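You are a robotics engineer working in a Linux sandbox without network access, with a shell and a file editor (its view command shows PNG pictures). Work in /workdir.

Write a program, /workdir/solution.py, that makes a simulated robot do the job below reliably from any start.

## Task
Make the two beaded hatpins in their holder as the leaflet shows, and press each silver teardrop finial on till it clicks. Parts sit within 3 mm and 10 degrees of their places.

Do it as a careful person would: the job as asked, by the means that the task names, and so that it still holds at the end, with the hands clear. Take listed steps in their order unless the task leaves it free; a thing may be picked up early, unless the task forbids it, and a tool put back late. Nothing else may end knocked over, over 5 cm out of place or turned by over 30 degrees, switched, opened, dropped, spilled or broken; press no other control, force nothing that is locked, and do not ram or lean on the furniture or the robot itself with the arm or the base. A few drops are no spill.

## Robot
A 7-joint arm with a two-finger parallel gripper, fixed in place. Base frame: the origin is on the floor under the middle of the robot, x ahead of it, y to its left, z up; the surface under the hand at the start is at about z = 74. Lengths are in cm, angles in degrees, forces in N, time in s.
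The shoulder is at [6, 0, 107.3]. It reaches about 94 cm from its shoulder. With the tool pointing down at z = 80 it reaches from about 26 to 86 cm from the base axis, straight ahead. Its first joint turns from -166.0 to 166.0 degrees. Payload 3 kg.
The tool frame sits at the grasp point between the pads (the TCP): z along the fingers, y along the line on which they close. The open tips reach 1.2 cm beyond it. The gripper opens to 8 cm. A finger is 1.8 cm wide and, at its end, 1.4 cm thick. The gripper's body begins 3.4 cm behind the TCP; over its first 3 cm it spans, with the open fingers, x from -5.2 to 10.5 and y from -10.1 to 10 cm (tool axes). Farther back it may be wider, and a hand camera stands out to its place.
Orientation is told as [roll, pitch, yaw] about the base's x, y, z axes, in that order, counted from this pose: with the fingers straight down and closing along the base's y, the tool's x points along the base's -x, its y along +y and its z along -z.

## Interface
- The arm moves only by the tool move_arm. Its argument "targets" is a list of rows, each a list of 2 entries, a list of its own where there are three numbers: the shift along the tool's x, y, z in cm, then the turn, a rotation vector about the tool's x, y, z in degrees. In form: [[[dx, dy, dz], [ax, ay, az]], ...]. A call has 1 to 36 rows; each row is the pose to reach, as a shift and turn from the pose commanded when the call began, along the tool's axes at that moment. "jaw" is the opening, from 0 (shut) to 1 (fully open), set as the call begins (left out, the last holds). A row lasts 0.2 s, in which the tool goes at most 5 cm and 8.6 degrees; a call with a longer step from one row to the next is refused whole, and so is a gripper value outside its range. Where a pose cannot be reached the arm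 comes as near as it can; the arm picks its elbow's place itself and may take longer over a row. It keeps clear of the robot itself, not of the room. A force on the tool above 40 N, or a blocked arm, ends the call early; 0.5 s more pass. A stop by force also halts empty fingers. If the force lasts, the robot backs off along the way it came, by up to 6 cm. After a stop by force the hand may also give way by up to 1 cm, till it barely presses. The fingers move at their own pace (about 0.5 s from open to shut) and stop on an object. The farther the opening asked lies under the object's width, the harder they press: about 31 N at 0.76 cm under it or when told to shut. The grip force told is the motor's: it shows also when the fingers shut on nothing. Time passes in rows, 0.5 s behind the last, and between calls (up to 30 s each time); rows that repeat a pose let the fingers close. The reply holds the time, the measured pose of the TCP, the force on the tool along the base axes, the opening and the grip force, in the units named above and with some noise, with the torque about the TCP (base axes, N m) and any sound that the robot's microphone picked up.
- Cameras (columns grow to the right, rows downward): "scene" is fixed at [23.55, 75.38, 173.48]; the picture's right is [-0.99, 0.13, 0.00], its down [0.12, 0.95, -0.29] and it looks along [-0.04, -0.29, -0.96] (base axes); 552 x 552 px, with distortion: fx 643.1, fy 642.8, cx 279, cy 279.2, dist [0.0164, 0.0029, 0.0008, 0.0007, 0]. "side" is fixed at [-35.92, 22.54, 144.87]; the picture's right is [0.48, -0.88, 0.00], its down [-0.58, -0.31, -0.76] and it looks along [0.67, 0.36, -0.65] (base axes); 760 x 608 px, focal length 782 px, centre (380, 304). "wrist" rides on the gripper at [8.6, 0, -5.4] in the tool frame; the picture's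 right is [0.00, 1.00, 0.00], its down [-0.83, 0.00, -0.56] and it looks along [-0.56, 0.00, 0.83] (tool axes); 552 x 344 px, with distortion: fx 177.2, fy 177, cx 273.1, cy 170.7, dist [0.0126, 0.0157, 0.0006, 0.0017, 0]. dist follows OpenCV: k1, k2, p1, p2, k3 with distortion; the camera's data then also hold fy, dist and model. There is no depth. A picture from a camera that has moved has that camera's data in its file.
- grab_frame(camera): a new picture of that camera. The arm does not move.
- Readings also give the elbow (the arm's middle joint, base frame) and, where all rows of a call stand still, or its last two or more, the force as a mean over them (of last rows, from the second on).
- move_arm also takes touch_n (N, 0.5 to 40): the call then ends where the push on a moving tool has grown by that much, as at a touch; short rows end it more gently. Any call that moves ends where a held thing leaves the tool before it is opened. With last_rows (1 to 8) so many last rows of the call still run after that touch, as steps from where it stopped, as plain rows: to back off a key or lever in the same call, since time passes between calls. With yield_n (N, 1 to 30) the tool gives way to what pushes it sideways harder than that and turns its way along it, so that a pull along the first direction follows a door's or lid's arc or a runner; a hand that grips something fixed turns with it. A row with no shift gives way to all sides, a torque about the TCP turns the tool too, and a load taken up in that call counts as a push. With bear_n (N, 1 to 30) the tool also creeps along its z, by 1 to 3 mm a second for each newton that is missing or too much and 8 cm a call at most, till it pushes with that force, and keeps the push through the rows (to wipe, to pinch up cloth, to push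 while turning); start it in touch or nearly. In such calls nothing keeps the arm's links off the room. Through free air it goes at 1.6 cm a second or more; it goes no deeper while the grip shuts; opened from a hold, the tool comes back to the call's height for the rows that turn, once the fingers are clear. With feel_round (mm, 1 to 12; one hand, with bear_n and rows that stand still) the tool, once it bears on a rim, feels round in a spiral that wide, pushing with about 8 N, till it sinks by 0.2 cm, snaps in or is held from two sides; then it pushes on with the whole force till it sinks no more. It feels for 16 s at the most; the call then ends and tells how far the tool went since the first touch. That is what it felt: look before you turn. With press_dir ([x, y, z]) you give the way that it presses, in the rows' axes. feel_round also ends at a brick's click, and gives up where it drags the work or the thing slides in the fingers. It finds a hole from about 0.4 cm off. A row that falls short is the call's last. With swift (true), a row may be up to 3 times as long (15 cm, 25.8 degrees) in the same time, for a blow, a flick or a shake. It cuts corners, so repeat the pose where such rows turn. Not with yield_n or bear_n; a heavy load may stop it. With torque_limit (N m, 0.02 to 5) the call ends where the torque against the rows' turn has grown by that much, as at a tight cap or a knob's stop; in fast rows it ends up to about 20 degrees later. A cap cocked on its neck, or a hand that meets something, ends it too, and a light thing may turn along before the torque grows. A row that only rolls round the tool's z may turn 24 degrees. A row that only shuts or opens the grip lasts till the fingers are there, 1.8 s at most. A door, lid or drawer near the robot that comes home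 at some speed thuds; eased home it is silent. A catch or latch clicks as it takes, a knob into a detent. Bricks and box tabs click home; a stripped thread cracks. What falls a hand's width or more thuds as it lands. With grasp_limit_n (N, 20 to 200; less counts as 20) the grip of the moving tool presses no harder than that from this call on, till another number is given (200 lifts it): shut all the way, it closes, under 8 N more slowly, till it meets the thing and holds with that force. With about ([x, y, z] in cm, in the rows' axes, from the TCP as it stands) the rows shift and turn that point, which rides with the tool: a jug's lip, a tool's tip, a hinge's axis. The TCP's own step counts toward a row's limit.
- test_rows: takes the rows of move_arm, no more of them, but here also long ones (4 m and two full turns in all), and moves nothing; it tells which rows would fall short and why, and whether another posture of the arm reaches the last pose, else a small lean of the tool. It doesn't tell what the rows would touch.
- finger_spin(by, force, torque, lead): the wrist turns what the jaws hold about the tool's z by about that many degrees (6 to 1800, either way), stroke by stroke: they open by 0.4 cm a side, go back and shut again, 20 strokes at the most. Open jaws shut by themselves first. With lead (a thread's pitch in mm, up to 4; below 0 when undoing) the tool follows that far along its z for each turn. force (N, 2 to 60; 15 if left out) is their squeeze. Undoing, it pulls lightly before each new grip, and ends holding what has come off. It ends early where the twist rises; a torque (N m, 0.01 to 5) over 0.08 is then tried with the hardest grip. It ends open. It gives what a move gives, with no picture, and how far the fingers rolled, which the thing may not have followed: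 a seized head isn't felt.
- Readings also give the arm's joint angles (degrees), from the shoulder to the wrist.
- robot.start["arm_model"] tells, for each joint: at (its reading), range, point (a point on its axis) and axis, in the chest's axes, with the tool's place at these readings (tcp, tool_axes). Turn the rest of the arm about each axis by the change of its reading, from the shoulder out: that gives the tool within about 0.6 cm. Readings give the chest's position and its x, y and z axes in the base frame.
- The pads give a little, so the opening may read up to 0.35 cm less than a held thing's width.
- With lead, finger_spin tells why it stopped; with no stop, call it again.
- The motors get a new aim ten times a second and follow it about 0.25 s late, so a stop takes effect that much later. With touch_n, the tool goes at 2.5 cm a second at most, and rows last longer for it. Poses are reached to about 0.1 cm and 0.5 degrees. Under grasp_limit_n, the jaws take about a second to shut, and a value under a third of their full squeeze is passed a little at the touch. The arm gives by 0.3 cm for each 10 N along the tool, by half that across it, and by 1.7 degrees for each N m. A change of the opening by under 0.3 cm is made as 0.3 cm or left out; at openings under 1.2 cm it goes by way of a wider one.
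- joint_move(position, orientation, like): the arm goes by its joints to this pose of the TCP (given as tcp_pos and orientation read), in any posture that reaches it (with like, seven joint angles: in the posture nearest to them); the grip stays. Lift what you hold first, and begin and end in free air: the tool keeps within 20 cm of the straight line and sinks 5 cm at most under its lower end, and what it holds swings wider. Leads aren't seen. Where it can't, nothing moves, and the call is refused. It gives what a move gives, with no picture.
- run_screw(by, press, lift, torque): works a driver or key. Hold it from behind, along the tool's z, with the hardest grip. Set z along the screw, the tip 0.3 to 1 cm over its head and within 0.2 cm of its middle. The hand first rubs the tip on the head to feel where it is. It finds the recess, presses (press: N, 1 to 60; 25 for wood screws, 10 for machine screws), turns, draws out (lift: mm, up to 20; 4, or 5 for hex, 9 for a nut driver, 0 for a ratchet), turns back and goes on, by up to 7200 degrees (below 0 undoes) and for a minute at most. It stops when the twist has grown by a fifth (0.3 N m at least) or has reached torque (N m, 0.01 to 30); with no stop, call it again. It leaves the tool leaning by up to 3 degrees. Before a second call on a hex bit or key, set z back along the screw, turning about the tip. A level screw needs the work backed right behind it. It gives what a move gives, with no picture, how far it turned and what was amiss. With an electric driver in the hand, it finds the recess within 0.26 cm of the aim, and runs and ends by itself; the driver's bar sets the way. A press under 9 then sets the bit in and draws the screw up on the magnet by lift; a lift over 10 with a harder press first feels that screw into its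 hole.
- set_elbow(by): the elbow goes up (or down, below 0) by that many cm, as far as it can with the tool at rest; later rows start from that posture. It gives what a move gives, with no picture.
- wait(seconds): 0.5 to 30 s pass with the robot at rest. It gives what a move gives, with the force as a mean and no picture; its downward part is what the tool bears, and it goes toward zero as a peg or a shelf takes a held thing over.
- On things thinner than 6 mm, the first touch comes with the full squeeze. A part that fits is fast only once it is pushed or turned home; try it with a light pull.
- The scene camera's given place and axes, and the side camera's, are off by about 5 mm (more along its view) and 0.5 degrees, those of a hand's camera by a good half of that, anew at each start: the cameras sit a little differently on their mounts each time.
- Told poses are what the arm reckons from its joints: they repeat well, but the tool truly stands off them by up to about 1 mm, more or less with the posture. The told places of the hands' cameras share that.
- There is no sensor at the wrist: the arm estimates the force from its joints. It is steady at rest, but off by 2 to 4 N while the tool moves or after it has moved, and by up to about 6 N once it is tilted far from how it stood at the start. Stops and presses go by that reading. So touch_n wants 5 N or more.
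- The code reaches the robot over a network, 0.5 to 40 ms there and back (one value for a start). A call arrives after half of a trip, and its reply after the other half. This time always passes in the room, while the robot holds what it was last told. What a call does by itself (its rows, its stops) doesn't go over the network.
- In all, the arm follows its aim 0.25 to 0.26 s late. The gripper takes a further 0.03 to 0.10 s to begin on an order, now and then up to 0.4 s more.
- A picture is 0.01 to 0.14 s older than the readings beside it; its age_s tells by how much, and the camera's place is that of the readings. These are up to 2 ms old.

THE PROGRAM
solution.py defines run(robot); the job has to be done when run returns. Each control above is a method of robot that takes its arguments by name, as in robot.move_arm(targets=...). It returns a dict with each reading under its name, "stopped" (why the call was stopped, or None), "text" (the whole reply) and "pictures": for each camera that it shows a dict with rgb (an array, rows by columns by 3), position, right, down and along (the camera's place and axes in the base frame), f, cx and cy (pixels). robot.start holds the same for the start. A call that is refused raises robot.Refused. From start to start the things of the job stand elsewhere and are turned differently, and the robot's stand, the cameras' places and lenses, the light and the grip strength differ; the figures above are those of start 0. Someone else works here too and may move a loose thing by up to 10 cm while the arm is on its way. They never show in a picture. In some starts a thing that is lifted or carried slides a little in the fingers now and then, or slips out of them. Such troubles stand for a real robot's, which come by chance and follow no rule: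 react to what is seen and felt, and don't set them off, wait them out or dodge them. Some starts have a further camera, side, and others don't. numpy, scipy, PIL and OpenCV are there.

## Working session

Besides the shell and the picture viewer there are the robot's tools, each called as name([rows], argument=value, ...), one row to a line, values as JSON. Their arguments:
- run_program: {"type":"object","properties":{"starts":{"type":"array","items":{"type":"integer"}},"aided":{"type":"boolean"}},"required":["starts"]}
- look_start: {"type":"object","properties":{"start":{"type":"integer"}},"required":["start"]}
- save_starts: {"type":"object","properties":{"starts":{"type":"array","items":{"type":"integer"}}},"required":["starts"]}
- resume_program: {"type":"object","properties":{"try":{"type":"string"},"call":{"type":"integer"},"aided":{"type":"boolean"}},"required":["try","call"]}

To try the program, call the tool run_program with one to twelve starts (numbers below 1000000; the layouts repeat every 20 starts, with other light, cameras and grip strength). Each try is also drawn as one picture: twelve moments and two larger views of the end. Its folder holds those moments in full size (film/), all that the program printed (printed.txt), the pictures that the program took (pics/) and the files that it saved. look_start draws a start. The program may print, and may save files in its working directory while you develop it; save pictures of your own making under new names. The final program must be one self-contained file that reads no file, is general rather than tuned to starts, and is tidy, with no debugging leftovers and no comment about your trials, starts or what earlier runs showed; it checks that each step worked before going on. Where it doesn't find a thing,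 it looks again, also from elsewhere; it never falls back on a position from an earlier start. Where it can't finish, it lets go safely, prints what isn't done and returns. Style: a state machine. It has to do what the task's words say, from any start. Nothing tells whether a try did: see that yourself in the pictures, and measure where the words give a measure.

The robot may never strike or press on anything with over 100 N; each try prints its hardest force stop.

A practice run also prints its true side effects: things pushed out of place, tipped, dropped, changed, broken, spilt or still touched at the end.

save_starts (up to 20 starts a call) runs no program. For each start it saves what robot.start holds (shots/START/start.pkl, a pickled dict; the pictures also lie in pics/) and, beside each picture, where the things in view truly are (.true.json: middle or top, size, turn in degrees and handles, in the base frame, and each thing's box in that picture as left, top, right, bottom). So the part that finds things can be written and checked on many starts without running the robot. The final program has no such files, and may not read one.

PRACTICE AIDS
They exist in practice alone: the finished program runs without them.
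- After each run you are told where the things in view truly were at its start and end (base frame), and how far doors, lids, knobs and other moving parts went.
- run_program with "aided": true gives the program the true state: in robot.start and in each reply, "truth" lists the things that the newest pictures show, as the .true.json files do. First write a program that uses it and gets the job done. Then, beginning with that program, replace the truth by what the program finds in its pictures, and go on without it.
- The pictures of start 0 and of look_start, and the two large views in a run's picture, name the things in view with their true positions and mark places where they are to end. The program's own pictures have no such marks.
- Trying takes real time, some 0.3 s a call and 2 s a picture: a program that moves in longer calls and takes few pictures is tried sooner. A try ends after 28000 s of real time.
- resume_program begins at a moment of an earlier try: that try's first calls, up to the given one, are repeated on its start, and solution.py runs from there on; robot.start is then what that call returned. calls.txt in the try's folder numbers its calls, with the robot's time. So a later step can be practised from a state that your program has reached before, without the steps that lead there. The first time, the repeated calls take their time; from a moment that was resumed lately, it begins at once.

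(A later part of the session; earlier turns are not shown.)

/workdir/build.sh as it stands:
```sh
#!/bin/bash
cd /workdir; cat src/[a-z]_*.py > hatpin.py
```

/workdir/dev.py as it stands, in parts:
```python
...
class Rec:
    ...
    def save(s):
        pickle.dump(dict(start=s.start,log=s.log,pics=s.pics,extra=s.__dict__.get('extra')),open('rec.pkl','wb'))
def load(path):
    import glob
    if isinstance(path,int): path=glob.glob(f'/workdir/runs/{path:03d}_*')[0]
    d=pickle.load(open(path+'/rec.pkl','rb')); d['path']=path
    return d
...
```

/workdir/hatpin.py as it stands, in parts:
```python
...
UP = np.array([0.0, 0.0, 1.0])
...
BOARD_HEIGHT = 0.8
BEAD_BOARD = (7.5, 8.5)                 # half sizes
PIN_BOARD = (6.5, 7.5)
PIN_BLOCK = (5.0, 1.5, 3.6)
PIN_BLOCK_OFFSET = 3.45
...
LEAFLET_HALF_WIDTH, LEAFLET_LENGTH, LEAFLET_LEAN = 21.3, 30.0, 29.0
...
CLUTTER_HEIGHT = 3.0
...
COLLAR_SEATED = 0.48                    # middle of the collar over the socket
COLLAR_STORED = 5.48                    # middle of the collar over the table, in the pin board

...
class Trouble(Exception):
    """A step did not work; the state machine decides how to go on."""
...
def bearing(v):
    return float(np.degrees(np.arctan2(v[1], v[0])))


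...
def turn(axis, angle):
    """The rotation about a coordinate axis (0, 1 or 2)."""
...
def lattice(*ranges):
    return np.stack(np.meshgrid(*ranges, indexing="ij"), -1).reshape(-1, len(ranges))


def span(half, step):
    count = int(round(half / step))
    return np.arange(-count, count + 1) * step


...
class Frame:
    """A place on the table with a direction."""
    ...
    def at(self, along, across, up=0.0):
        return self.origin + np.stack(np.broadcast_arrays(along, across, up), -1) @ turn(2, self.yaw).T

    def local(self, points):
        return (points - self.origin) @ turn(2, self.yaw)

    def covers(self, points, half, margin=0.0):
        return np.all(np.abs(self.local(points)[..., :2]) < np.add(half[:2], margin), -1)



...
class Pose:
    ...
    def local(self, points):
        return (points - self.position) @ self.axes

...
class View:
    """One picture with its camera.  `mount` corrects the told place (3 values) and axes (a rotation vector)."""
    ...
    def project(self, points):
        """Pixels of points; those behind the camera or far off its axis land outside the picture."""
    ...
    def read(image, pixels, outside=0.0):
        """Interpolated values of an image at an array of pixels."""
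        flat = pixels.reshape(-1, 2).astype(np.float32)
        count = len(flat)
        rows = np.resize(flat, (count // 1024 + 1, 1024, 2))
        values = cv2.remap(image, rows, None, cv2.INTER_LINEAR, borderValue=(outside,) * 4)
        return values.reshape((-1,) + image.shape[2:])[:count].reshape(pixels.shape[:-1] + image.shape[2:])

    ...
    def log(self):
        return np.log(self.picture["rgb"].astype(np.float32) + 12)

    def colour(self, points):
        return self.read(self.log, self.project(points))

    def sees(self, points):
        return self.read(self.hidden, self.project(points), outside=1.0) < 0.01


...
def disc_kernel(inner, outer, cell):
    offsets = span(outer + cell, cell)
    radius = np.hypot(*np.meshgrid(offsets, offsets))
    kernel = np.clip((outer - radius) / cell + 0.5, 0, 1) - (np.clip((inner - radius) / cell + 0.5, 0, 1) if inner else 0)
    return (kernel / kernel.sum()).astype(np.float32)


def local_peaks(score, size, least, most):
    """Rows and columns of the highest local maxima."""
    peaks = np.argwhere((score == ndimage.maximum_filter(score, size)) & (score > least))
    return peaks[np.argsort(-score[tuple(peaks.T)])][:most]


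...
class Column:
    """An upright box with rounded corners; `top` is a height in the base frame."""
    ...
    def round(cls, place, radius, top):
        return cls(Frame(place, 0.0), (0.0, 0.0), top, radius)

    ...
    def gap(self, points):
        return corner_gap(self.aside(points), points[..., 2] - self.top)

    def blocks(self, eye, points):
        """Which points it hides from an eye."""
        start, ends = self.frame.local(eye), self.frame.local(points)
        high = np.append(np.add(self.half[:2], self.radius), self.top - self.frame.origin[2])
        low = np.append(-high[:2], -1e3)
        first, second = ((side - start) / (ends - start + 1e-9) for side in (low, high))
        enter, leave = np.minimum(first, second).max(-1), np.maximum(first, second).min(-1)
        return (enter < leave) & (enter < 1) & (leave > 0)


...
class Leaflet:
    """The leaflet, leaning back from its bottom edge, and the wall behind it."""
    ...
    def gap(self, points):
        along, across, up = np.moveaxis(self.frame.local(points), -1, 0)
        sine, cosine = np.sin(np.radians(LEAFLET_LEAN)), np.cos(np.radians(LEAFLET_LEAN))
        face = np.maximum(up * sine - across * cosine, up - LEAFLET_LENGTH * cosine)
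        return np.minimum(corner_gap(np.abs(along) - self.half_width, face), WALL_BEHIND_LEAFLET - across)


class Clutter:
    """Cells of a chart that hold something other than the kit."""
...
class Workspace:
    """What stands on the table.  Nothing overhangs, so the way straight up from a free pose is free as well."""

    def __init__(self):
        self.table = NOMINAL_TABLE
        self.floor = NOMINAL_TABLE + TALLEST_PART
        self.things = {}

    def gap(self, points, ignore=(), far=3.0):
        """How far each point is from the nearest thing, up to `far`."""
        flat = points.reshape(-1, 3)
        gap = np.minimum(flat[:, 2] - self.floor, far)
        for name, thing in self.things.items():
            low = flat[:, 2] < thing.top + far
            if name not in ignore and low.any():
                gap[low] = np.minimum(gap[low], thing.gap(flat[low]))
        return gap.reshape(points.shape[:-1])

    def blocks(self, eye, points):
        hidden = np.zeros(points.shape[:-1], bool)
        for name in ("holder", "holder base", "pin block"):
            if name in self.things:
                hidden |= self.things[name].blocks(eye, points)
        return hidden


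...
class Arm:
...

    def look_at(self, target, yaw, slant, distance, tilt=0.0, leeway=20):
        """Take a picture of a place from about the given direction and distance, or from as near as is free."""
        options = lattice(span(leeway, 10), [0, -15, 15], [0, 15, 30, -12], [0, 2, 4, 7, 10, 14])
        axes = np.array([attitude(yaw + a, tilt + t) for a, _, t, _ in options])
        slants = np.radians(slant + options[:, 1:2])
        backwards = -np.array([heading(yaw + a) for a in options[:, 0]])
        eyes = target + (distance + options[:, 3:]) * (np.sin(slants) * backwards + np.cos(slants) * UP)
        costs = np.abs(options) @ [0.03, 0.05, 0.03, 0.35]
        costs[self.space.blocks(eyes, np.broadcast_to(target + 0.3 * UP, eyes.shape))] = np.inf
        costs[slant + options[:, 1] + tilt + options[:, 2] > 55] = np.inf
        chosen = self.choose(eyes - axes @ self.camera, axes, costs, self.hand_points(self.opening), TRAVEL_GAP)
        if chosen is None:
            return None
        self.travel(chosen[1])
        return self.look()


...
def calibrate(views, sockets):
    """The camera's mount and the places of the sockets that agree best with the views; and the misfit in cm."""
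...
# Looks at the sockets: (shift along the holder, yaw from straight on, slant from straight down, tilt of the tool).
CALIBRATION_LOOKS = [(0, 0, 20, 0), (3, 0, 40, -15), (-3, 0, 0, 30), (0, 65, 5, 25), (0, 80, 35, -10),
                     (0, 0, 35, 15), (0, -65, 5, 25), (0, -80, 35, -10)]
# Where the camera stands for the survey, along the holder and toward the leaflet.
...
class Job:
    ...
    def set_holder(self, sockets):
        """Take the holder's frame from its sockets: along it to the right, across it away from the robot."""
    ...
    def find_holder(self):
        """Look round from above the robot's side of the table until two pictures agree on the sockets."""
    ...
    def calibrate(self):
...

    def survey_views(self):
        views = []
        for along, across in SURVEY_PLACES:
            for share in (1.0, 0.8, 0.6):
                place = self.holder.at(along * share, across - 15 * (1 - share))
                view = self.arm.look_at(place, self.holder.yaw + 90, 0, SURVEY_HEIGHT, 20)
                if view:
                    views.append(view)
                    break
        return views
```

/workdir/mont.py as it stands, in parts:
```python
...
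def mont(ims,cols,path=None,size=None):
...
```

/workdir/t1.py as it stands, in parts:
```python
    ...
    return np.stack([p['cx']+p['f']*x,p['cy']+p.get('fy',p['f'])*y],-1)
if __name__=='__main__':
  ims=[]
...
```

View /workdir/v/a.png

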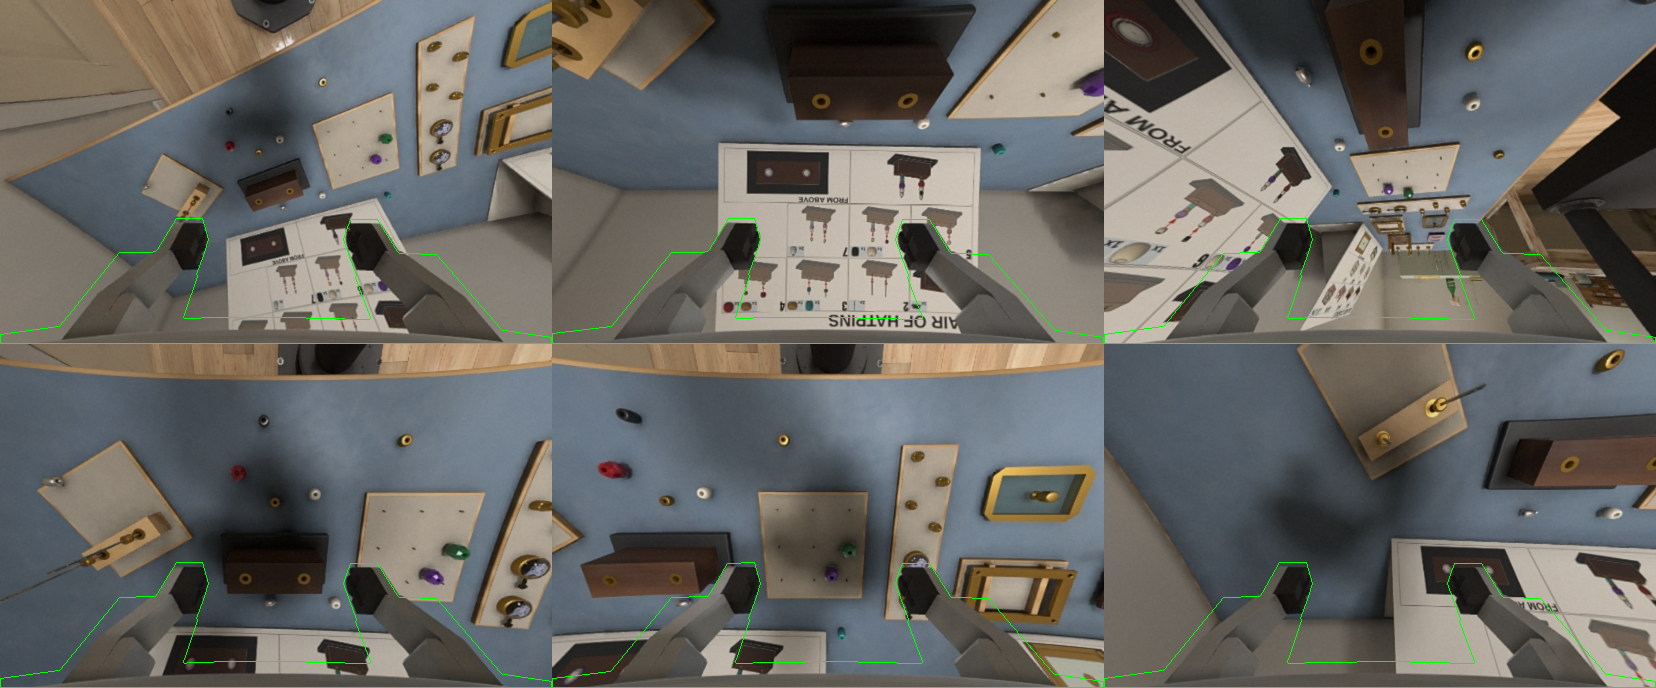

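```bash
cd /workdir; cat > src/g_chart.py <<'E'


# ---------------------------------------------------------------------------------------------- the table

def rim(half, sides=((0, 1), (0, -1), (1, 1), (1, -1))):
    """Points just inside and just outside the chosen sides of a rectangle."""
    inside, outside = [], []
    for k, sign in sides:
        for offset in (0.1, 0.3, 0.5):
            points = np.zeros((len(span(half[1 - k] - 0.5, 0.4)), 2))
            points[:, 1 - k] = span(half[1 - k] - 0.5, 0.4)
            inside.append(points + sign * (half[k] - offset) * np.eye(2)[k])
            outside.append(points + sign * (half[k] + offset) * np.eye(2)[k])
    return np.vstack(inside), np.vstack(outside)


class Chart:
    """The table round the holder as seen from above, drawn from several pictures."""
    cell = 0.2
    corner = np.array([-48.0, -27.0])

    def __init__(self, frame, views, space):
        self.frame, self.views, self.space = frame, views, space
        self.along, self.across = np.meshgrid(*(np.arange(low, -low, self.cell) for low in self.corner))
        self.points = frame.at(self.along, self.across, BOARD_HEIGHT)
        colours = np.array([view.colour(self.points) for view in views])
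        usable = self.usable(self.points)
        middle = usable & (np.abs(self.along) < 30) & (np.abs(self.across + 5) < 15)
        self.cloth = np.median(colours[middle], 0)
        warmth = (colours - self.cloth) @ np.float32([1, 0, -1])
        self.warm = np.clip(np.where(usable, warmth, np.inf).min(0) / 0.3 - 0.3, 0, 1).astype(np.float32)
        self.warm[~usable.any(0)] = 0.5

    def pixels(self, points):
        return (self.frame.local(points)[..., :2] - self.corner) / self.cell

    def usable(self, points):
        """For each view, the points that it shows about as steeply as the best view does."""
        aside = np.array([np.where(view.sees(points) & ~self.space.blocks(view.eye, points),
                                   np.linalg.norm((points - view.eye)[..., :2], axis=-1), np.inf)
                          for view in self.views])
        return aside < np.clip(aside.min(0) + 8, 22, 40)

    def find_outline(self, inside, outside, yaws, allowed):
        """The frame in which the points `inside` are most unlike the table and those `outside` most like it."""
        points = np.vstack([inside, outside])
        weights = np.repeat([1 / len(inside), -1 / len(outside)], [len(inside), len(outside)])
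        reach = int(np.linalg.norm(points, axis=1).max() / self.cell) + 2
        best = (-np.inf, None)
        for yaw in yaws:
            cells = np.round(points @ turn(2, yaw)[:2, :2].T / self.cell).astype(int) + reach
            kernel = np.zeros((2 * reach + 1,) * 2, np.float32)
            np.add.at(kernel, (cells[:, 1], cells[:, 0]), weights)
            scores = np.where(allowed, cv2.filter2D(self.warm, -1, kernel, borderType=cv2.BORDER_REPLICATE), -1)
            if scores.max() > best[0]:
                cell = np.unravel_index(scores.argmax(), scores.shape)
                best = (scores.max(), Frame(self.points[cell] - BOARD_HEIGHT * UP, self.frame.yaw + yaw))
        for step in (0.12, 0.04):
            frames = [Frame(best[1].at(a, b), best[1].yaw + c)
                      for a, b, c in lattice(span(2 * step, step), span(2 * step, step), span(12 * step, 4 * step))]
            scores = [View.read(self.warm, self.pixels(frame.at(*points.T))) @ weights for frame in frames]
            best = (max(scores), frames[np.argmax(scores)])
        return best

    def find_leaflet(self):
        inside, outside = rim((LEAFLET_HALF_WIDTH, 0.0), [(1, -1)])
        ends = lattice([-1, 1], span(1.5, 0.1) + LEAFLET_HALF_WIDTH + 1.7)
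        outside = np.vstack([outside, np.stack([ends[:, 0] * ends[:, 1], np.full(len(ends), 0.4)], -1)])
        score, frame = self.find_outline(inside, outside, span(15, 1.5), (self.across > 7) & (np.abs(self.along) < 20))
        return Frame(frame.at(0, -BOARD_HEIGHT * np.tan(np.radians(LEAFLET_LEAN))), frame.yaw) if score > 0.5 else None

    def find_board(self, half, other=None):
        allowed = ~other.covers(self.points, BEAD_BOARD, 3) if other else np.ones(self.warm.shape, bool)
        score, frame = self.find_outline(*rim(half), np.arange(-90, 90, 2.5), allowed)
        return frame if score > 0.5 else None

    def find_pin_board(self, bead_board):
        """The pin board's frame, turned so that its wooden block lies on the positive side."""
        frame = self.find_board(PIN_BOARD, bead_board)
        if frame is None:
            return None

        def woodiness(board):
            top = board.at(*(lattice([-4, -1, 0, 1, 4], [-0.8, 0, 0.8]) + [0, PIN_BLOCK_OFFSET]).T, PIN_BLOCK[2])
            return np.mean([view.colour(point) @ [1, 0, -1] for view, usable in zip(self.views, self.usable(top))
                            for point in top[usable]] or [0])

        return max((frame, Frame(frame.origin, frame.yaw + 180)), key=woodiness)

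    def find_clutter(self):
        """Large patches that are neither table nor one of the fixtures known to the workspace."""
        mask = self.warm > 0.55
        for thing in self.space.fixtures():
            mask &= thing.aside(self.points) > 1.0
        mask = cv2.morphologyEx(mask.astype(np.uint8), cv2.MORPH_CLOSE, np.ones((3, 3), np.uint8))
        return cv2.morphologyEx(mask, cv2.MORPH_OPEN, np.ones((15, 15), np.uint8)) > 0

    def find_blobs(self, most=45):
        """Places where something of a bead's size stands out from its surroundings."""
        points = self.points.copy()
        points[..., 2] = self.space.support(points) + 0.7
        usable, contrasts = self.usable(points), []
        for view in self.views:
            image = View.read(view.picture["rgb"], view.project(points))
            rise = np.log((image + np.float32(25)) / (cv2.medianBlur(image, 23) + np.float32(25)))
            contrasts.append(cv2.filter2D(np.sqrt(np.linalg.norm(rise, axis=-1)), -1, disc_kernel(0, 0.6, self.cell)))
        contrast = (np.array(contrasts) * usable).sum(0) / np.maximum(usable.sum(0), 1)
        contrast[self.space.gap(points, self.space.loose()) < 0.2] = 0
        return [points[tuple(peak)] for peak in local_peaks(contrast, 7, 0.3, most)]
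E
python3 - <<'E'
s=open('src/d_space.py').read()
s=s.replace('''    def blocks(self, eye, points):
        hidden = np.zeros(points.shape[:-1], bool)
        for name in ("holder", "holder base", "pin block"):
            if name in self.things:
                hidden |= self.things[name].blocks(eye, points)
        return hidden
''','''    def fixtures(self, ignore=()):
        return [thing for name, thing in self.things.items()
                if isinstance(name, str) and isinstance(thing, Column) and name not in ignore]

    def loose(self):
        return [name for name in self.things if not isinstance(name, str)]

    def blocks(self, eye, points, ignore=()):
        """Which points a fixture hides from an eye."""
        hidden = np.zeros(points.shape[:-1], bool)
        for thing in self.fixtures(ignore):
            if thing.top > self.table + 1:
                hidden |= thing.blocks(eye, points)
        return hidden

    def support(self, points):
        """The height of what a part would lie on."""
        height = np.full(points.shape[:-1], self.table)
        for thing in self.fixtures():
            if thing.top < self.table + 2:
                height = np.where(thing.aside(points) < 0, np.maximum(height, thing.top), height)
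        return height
''')
s=s.replace('''    """What stands on the table.  Nothing overhangs, so the way straight up from a free pose is free as well."""''','''    """What stands on the table: fixtures under their names, loose parts under themselves.

    Nothing overhangs, so the way straight up from a free pose is free as well.
    """''')
open('src/d_space.py','w').write(s)
s=open('src/e_arm.py').read()
s=s.replace("def look_at(self, target, yaw, slant, distance, tilt=0.0, leeway=20):","def look_at(self, target, yaw, slant, distance, tilt=0.0, leeway=20, through=()):")
s=s.replace("np.broadcast_to(target + 0.3 * UP, eyes.shape))] = np.inf","np.broadcast_to(target + 0.3 * UP, eyes.shape), through)] = np.inf")
s=s.replace("costs = np.abs(options) @ [0.03, 0.05, 0.03, 0.35]","costs = np.abs(options) @ [0.03, 0.05, 0.03, 0.35] + 0.1 * np.maximum(-tilt - options[:, 2], 0)")
open('src/e_arm.py','w').write(s)
s=open('src/y_job.py').read()
s=s.replace("""[(0, 0, 20, 0), (3, 0, 40, -15), (-3, 0, 0, 30), (0, 65, 5, 25), (0, 80, 35, -10),
                     (0, 0, 35, 15), (0, -65, 5, 25), (0, -80, 35, -10)]""","""[(0, 0, 20, 0), (3, 0, 35, -5), (-3, 0, 0, 30), (0, 60, 5, 25), (0, 80, 30, 0),
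                     (0, 0, 35, 15), (0, -60, 5, 25), (0, -80, 30, 0)]""")
s=s.replace("SURVEY_HEIGHT, 20)","SURVEY_HEIGHT, 20, through=self.space.things)")
s+='''
    def chart_table(self, views):
        """Enter the leaflet, the boards and the clutter in the workspace."""
        space, table = self.space, self.space.table
        for name in ("bead board", "pin board", "pin block", "clutter"):
            space.things.pop(name, None)
        chart = Chart(self.holder, views, space)
        leaflet = chart.find_leaflet()
        if leaflet:
            space.things["leaflet"] = Leaflet(leaflet, LEAFLET_HALF_WIDTH + 1)
        bead_board = chart.find_board(BEAD_BOARD)
        if bead_board:
            space.things["bead board"] = Column(bead_board, BEAD_BOARD, table + BOARD_HEIGHT)
        self.pin_board = chart.find_pin_board(bead_board)
        if self.pin_board is None:
            raise Trouble("the pin board was not found")
        block = Frame(self.pin_board.at(0, PIN_BLOCK_OFFSET), self.pin_board.yaw)
        space.things["pin board"] = Column(self.pin_board, PIN_BOARD, table + BOARD_HEIGHT)
        space.things["pin block"] = Column(block, PIN_BLOCK, table + PIN_BLOCK[2])
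        space.things["clutter"] = Clutter(chart, chart.find_clutter(), table + CLUTTER_HEIGHT)
        space.floor = table
        return chart
'''
open('src/y_job.py','w').write(s)
E
./build.sh
cat > t4.py <<'E'
import sys,time,glob; sys.path.insert(0,'/workdir')
from hatpin import *; import dev; from mont import *
def mkjob(d):
    class R: start=d['start']; Refused=Exception
    j=Job(R); j.set_holder(d['extra']['sockets']); j.arm.mount=d['extra']['mount']; return j
def alltruth(ps):
    out=[]
    for p in ps:
        for t in p['truth'] or []:
            if not any(o['name']==t['name'] and np.linalg.norm(np.subtract(o['centre'],t['centre']))<.3 for o in out): out.append(t)
    return out
def survey_pics(d):
    ps=[]
    for p in d['pics']:
        if 'survey_views' in p['stack']: ps.append(p)
        elif ps: break
    return ps
PARTS=('fluted bead','faceted bead','glass pearl','barrel bead','teardrop finial','spare green bead')
if __name__=='__main__':
  ims=[]
  for path in sys.argv[1:]:
    d=dev.load(path); j=mkjob(d); ps=survey_pics(d); V=[dev.view(d,p) for p in ps]; T=alltruth(ps)
    t=time.time(); ch=j.chart_table(V); t1=time.time(); B=ch.find_blobs(); print(path,len(V),round(t1-t,1),round(time.time()-t1,1),len(B))
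    off=[np.array(x['centre'])-j.holder.origin for x in T if 'holder' in x['name']][0]*[1,1,0]
    for n in ('bead board','pin board'):
        x=[x for x in T if x['name']==n][0]; f=j.space.things[n].frame; print('  ',n,np.round((f.origin+off-x['centre'])[:2],2),round(f.yaw-x['yaw'],1),end='')
    x=[x for x in T if 'hatpin leaflet' in x['name']][0]; f=j.space.things['leaflet'].frame; print('  leaflet',np.round(f.local(np.array(x['centre'])-off),1),round(f.yaw-x['yaw'],1),np.round(j.holder.local(f.origin),1))
    rk=[]
    for x in T:
        if x['name'] in PARTS:
            e=np.linalg.norm((np.array(B)+off-x['centre'])[:,:2],axis=1); rk.append(f"{x['name'][:4]}#{e.argmin()}:{e.min():.1f}")
    print('  ',' '.join(rk))
    us=ch.usable(ch.points); col=np.array([View.read(v.picture['rgb'],v.project(ch.points)) for v in V]); im=((col*us[...,None]).sum(0)/np.maximum(us.sum(0),1)[...,None]).astype(np.uint8)[...,::-1].copy()
    w=cv2.cvtColor((ch.warm*200).astype(np.uint8),cv2.COLOR_GRAY2BGR); w[j.space.things['clutter'].distance==0,0]=255
    for th in j.space.fixtures():
        c=th.frame.at(np.array([1,1,-1,-1])*th.half[0],np.array([1,-1,-1,1])*th.half[1]); cv2.polylines(w,[np.int32(ch.pixels(c))],True,(0,255,0))
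    cv2.polylines(w,[np.int32(ch.pixels(f.at(np.array([-21.3,21.3]),0)))],True,(0,0,255))
    for b in B: cv2.circle(im,np.int32(np.round(ch.pixels(b))).tolist(),8,(0,0,255),1)
    ims+=[im[::-1],w[::-1]]
  mont(ims,4 if len(ims)>4 else 2,'v/a.png',None if len(ims)>4 else (864,486))
E
python3 t4.py runs/009_start0 runs/009_start8
```

```text
runs/009_start0 5 1.8 0.6 45
   bead board [0.   0.04] 0.2   pin board [ 0.05 -0.02] 0.4  leaflet [-0.5 12.6 13.2] 2.2 [-0. 10.  0.]
   flut#22:0.1 face#4:0.3 glas#27:0.3 barr#7:0.4 barr#35:8.1 flut#21:0.3 face#24:0.4 glas#31:0.0 tear#32:19.7 tear#18:5.1 spar#29:0.5
runs/009_start8 5 1.8 0.5 45
   bead board [-0.  -0.1] -0.0   pin board [-0.02 -0.13] 0.2  leaflet [ 0.3 13.2 13.3] -1.0 [ 0. 10.  0.]
   flut#35:0.2 face#16:10.4 glas#30:0.1 barr#15:0.3 barr#20:0.2 flut#27:0.5 face#18:0.4 glas#32:0.1 tear#15:5.8 tear#37:5.0 spar#7:0.0
```

View /workdir/v/a.png

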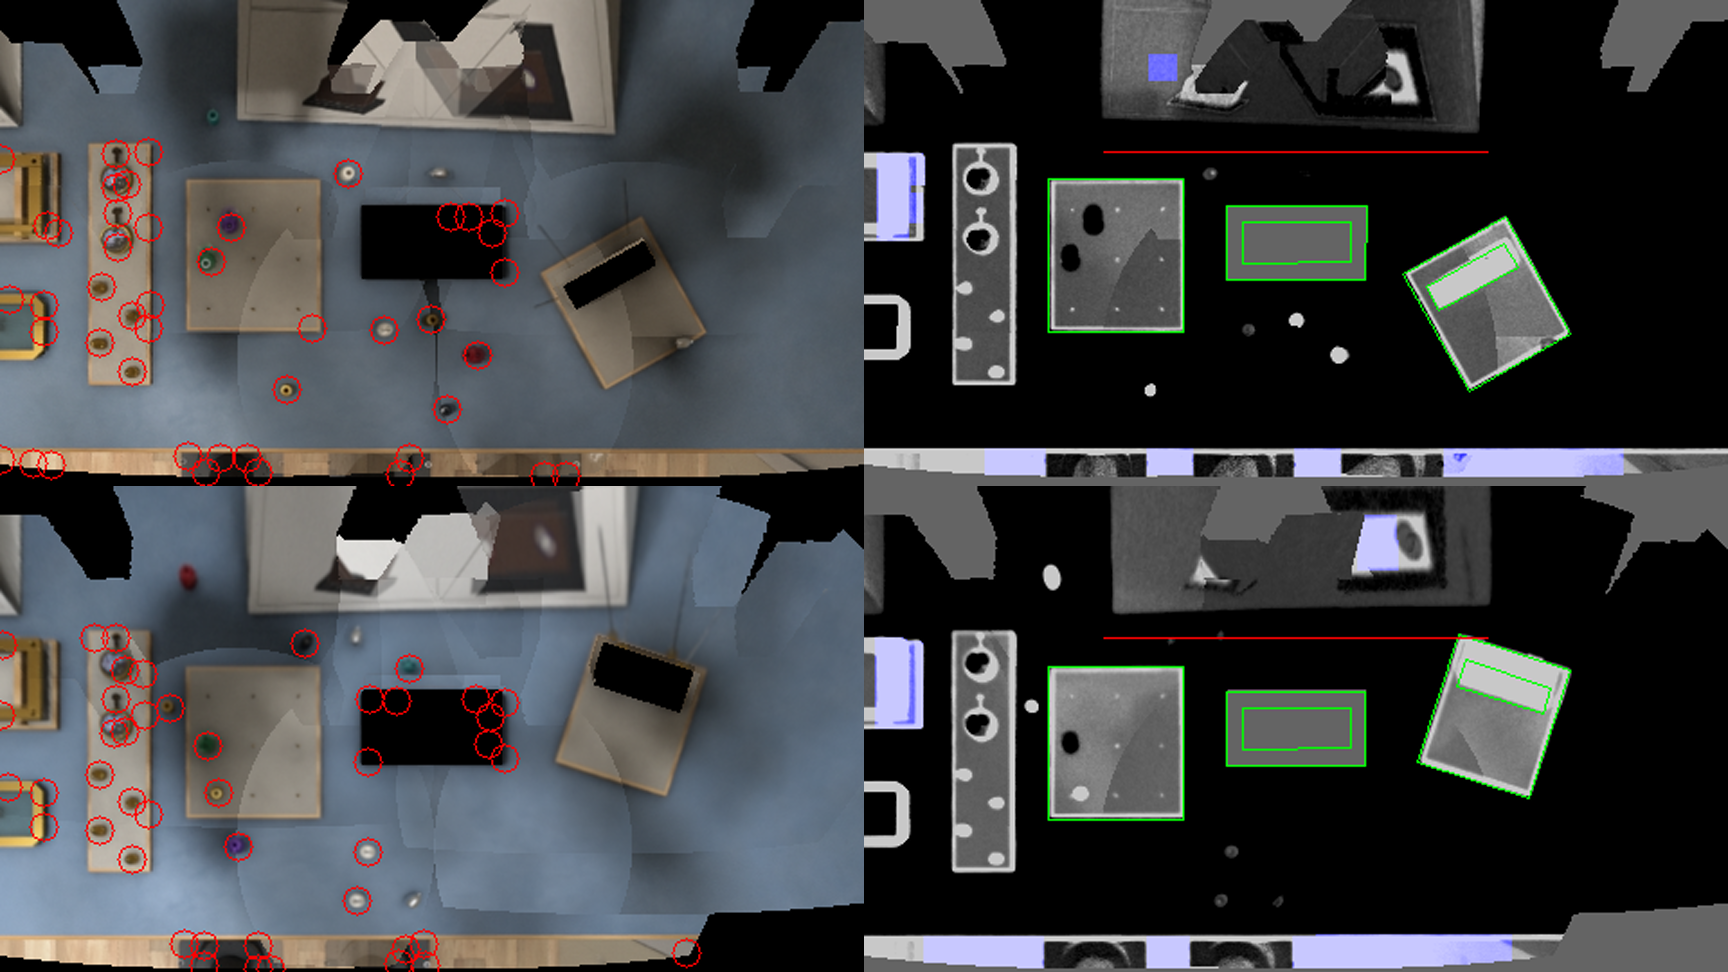

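```bash
cd /workdir; python3 - <<'E'
s=open('src/g_chart.py').read()
s=s.replace("np.clip(np.where(usable, warmth, np.inf).min(0) / 0.3 - 0.3, 0, 1)","np.clip((np.where(usable, warmth, np.inf).min(0) - 0.04) / 0.1, 0, 1)")
s=s.replace('''        mask = self.warm > 0.55
        for thing in self.space.fixtures():
            mask &= thing.aside(self.points) > 1.0
        mask = cv2.morphologyEx(mask.astype(np.uint8), cv2.MORPH_CLOSE, np.ones((3, 3), np.uint8))
        return cv2.morphologyEx(mask, cv2.MORPH_OPEN, np.ones((15, 15), np.uint8)) > 0
''','''        regions, _ = ndimage.label(cv2.blur(self.warm, (3, 3)) < 0.55)
        mask = (regions == 0) | (np.bincount(regions.ravel())[regions] * self.cell ** 2 < 150)
        mask &= self.space.things["leaflet"].gap(self.points) > 1.0
        for thing in self.space.fixtures():
            mask &= thing.aside(self.points) > 1.0
        return cv2.morphologyEx(mask.astype(np.uint8), cv2.MORPH_OPEN, np.ones((15, 15), np.uint8)) > 0
''')
s=s.replace("local_peaks(contrast, 7, 0.3, most)","local_peaks(contrast, 7, 0.25, most)")
s=s.replace("self.space.loose()) < 0.2] = 0","self.space.loose()) < 0.4] = 0")
open('src/g_chart.py','w').write(s)
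E
./build.sh; python3 t4.py runs/009_start0 runs/009_start8
```

```text
runs/009_start0 5 1.8 0.5 45
   bead board [0.   0.04] 0.2   pin board [0.09 0.  ] 0.0  leaflet [-0.2 10.1 13.2] -0.2 [-0.8 12.5  0. ]
   flut#5:0.1 face#0:0.3 glas#7:0.3 barr#1:0.4 barr#27:0.1 flut#4:0.3 face#6:0.4 glas#9:0.0 tear#15:0.3 tear#20:0.4 spar#8:0.5
runs/009_start8 5 1.7 0.5 45
   bead board [-0.  -0.1] -0.0   pin board [-0.01 -0.09] 0.2  leaflet [ 0.  10.4 13.3] 0.3 [ 0.5 12.8  0. ]
   flut#12:0.2 face#1:0.4 glas#9:0.1 barr#4:0.3 barr#6:0.2 flut#8:0.5 face#5:0.4 glas#10:0.1 tear#28:0.7 tear#29:0.5 spar#3:0.0
```

```bash
cd /workdir; python3 - <<'E'
s=open('src/g_chart.py').read()
s=s.replace("return Frame(frame.at(0, -BOARD_HEIGHT * np.tan(np.radians(LEAFLET_LEAN))), frame.yaw) if score > 0.5 else None","return frame if score > 0.5 else None")
open('src/g_chart.py','w').write(s)
E
./build.sh
cat > solution.py <<'E'
import sys,traceback,time
sys.path.insert(0,'/workdir')
import dev, hatpin as H, numpy as np
from t4 import alltruth,PARTS
def run(robot):
    r=dev.Rec(robot); j=H.Job(r); t=time.process_time()
    try:
        j.find_holder(); j.calibrate(); v=j.survey_views(); j.chart_table(v)
        T=alltruth(r.pics); miss=0
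        for k,x in enumerate(T):
            if x['name']=='hatpin': j.space.things['pin%d'%k]=H.Column.round(np.array(x['centre']),0.6,86.7)
        for k,x in enumerate(T):
            c=np.array(x['centre']); y0=H.bearing(c-j.arm.kinematics.shoulder); r.tag=(x['name'],x['centre'])
            if x['name'] in PARTS[:5]:
                for dy,sl in ((-60,35),(0,15),(60,35)): miss+=j.arm.look_at(c,y0+dy,sl,14) is None
            if x['name']=='hatpin':
                for dy,sl in ((-45,40),(45,40)): miss+=j.arm.look_at(c+[0,0,1.5],y0+dy,sl,14,through=['pin%d'%k]) is None
        print(len(r.pics),miss,round(time.process_time()-t))
    except Exception: traceback.print_exc(file=sys.stdout)
    r.extra=dict(mount=j.arm.mount,sockets=j.sockets); r.save()
E
```

```text
(no output)
```

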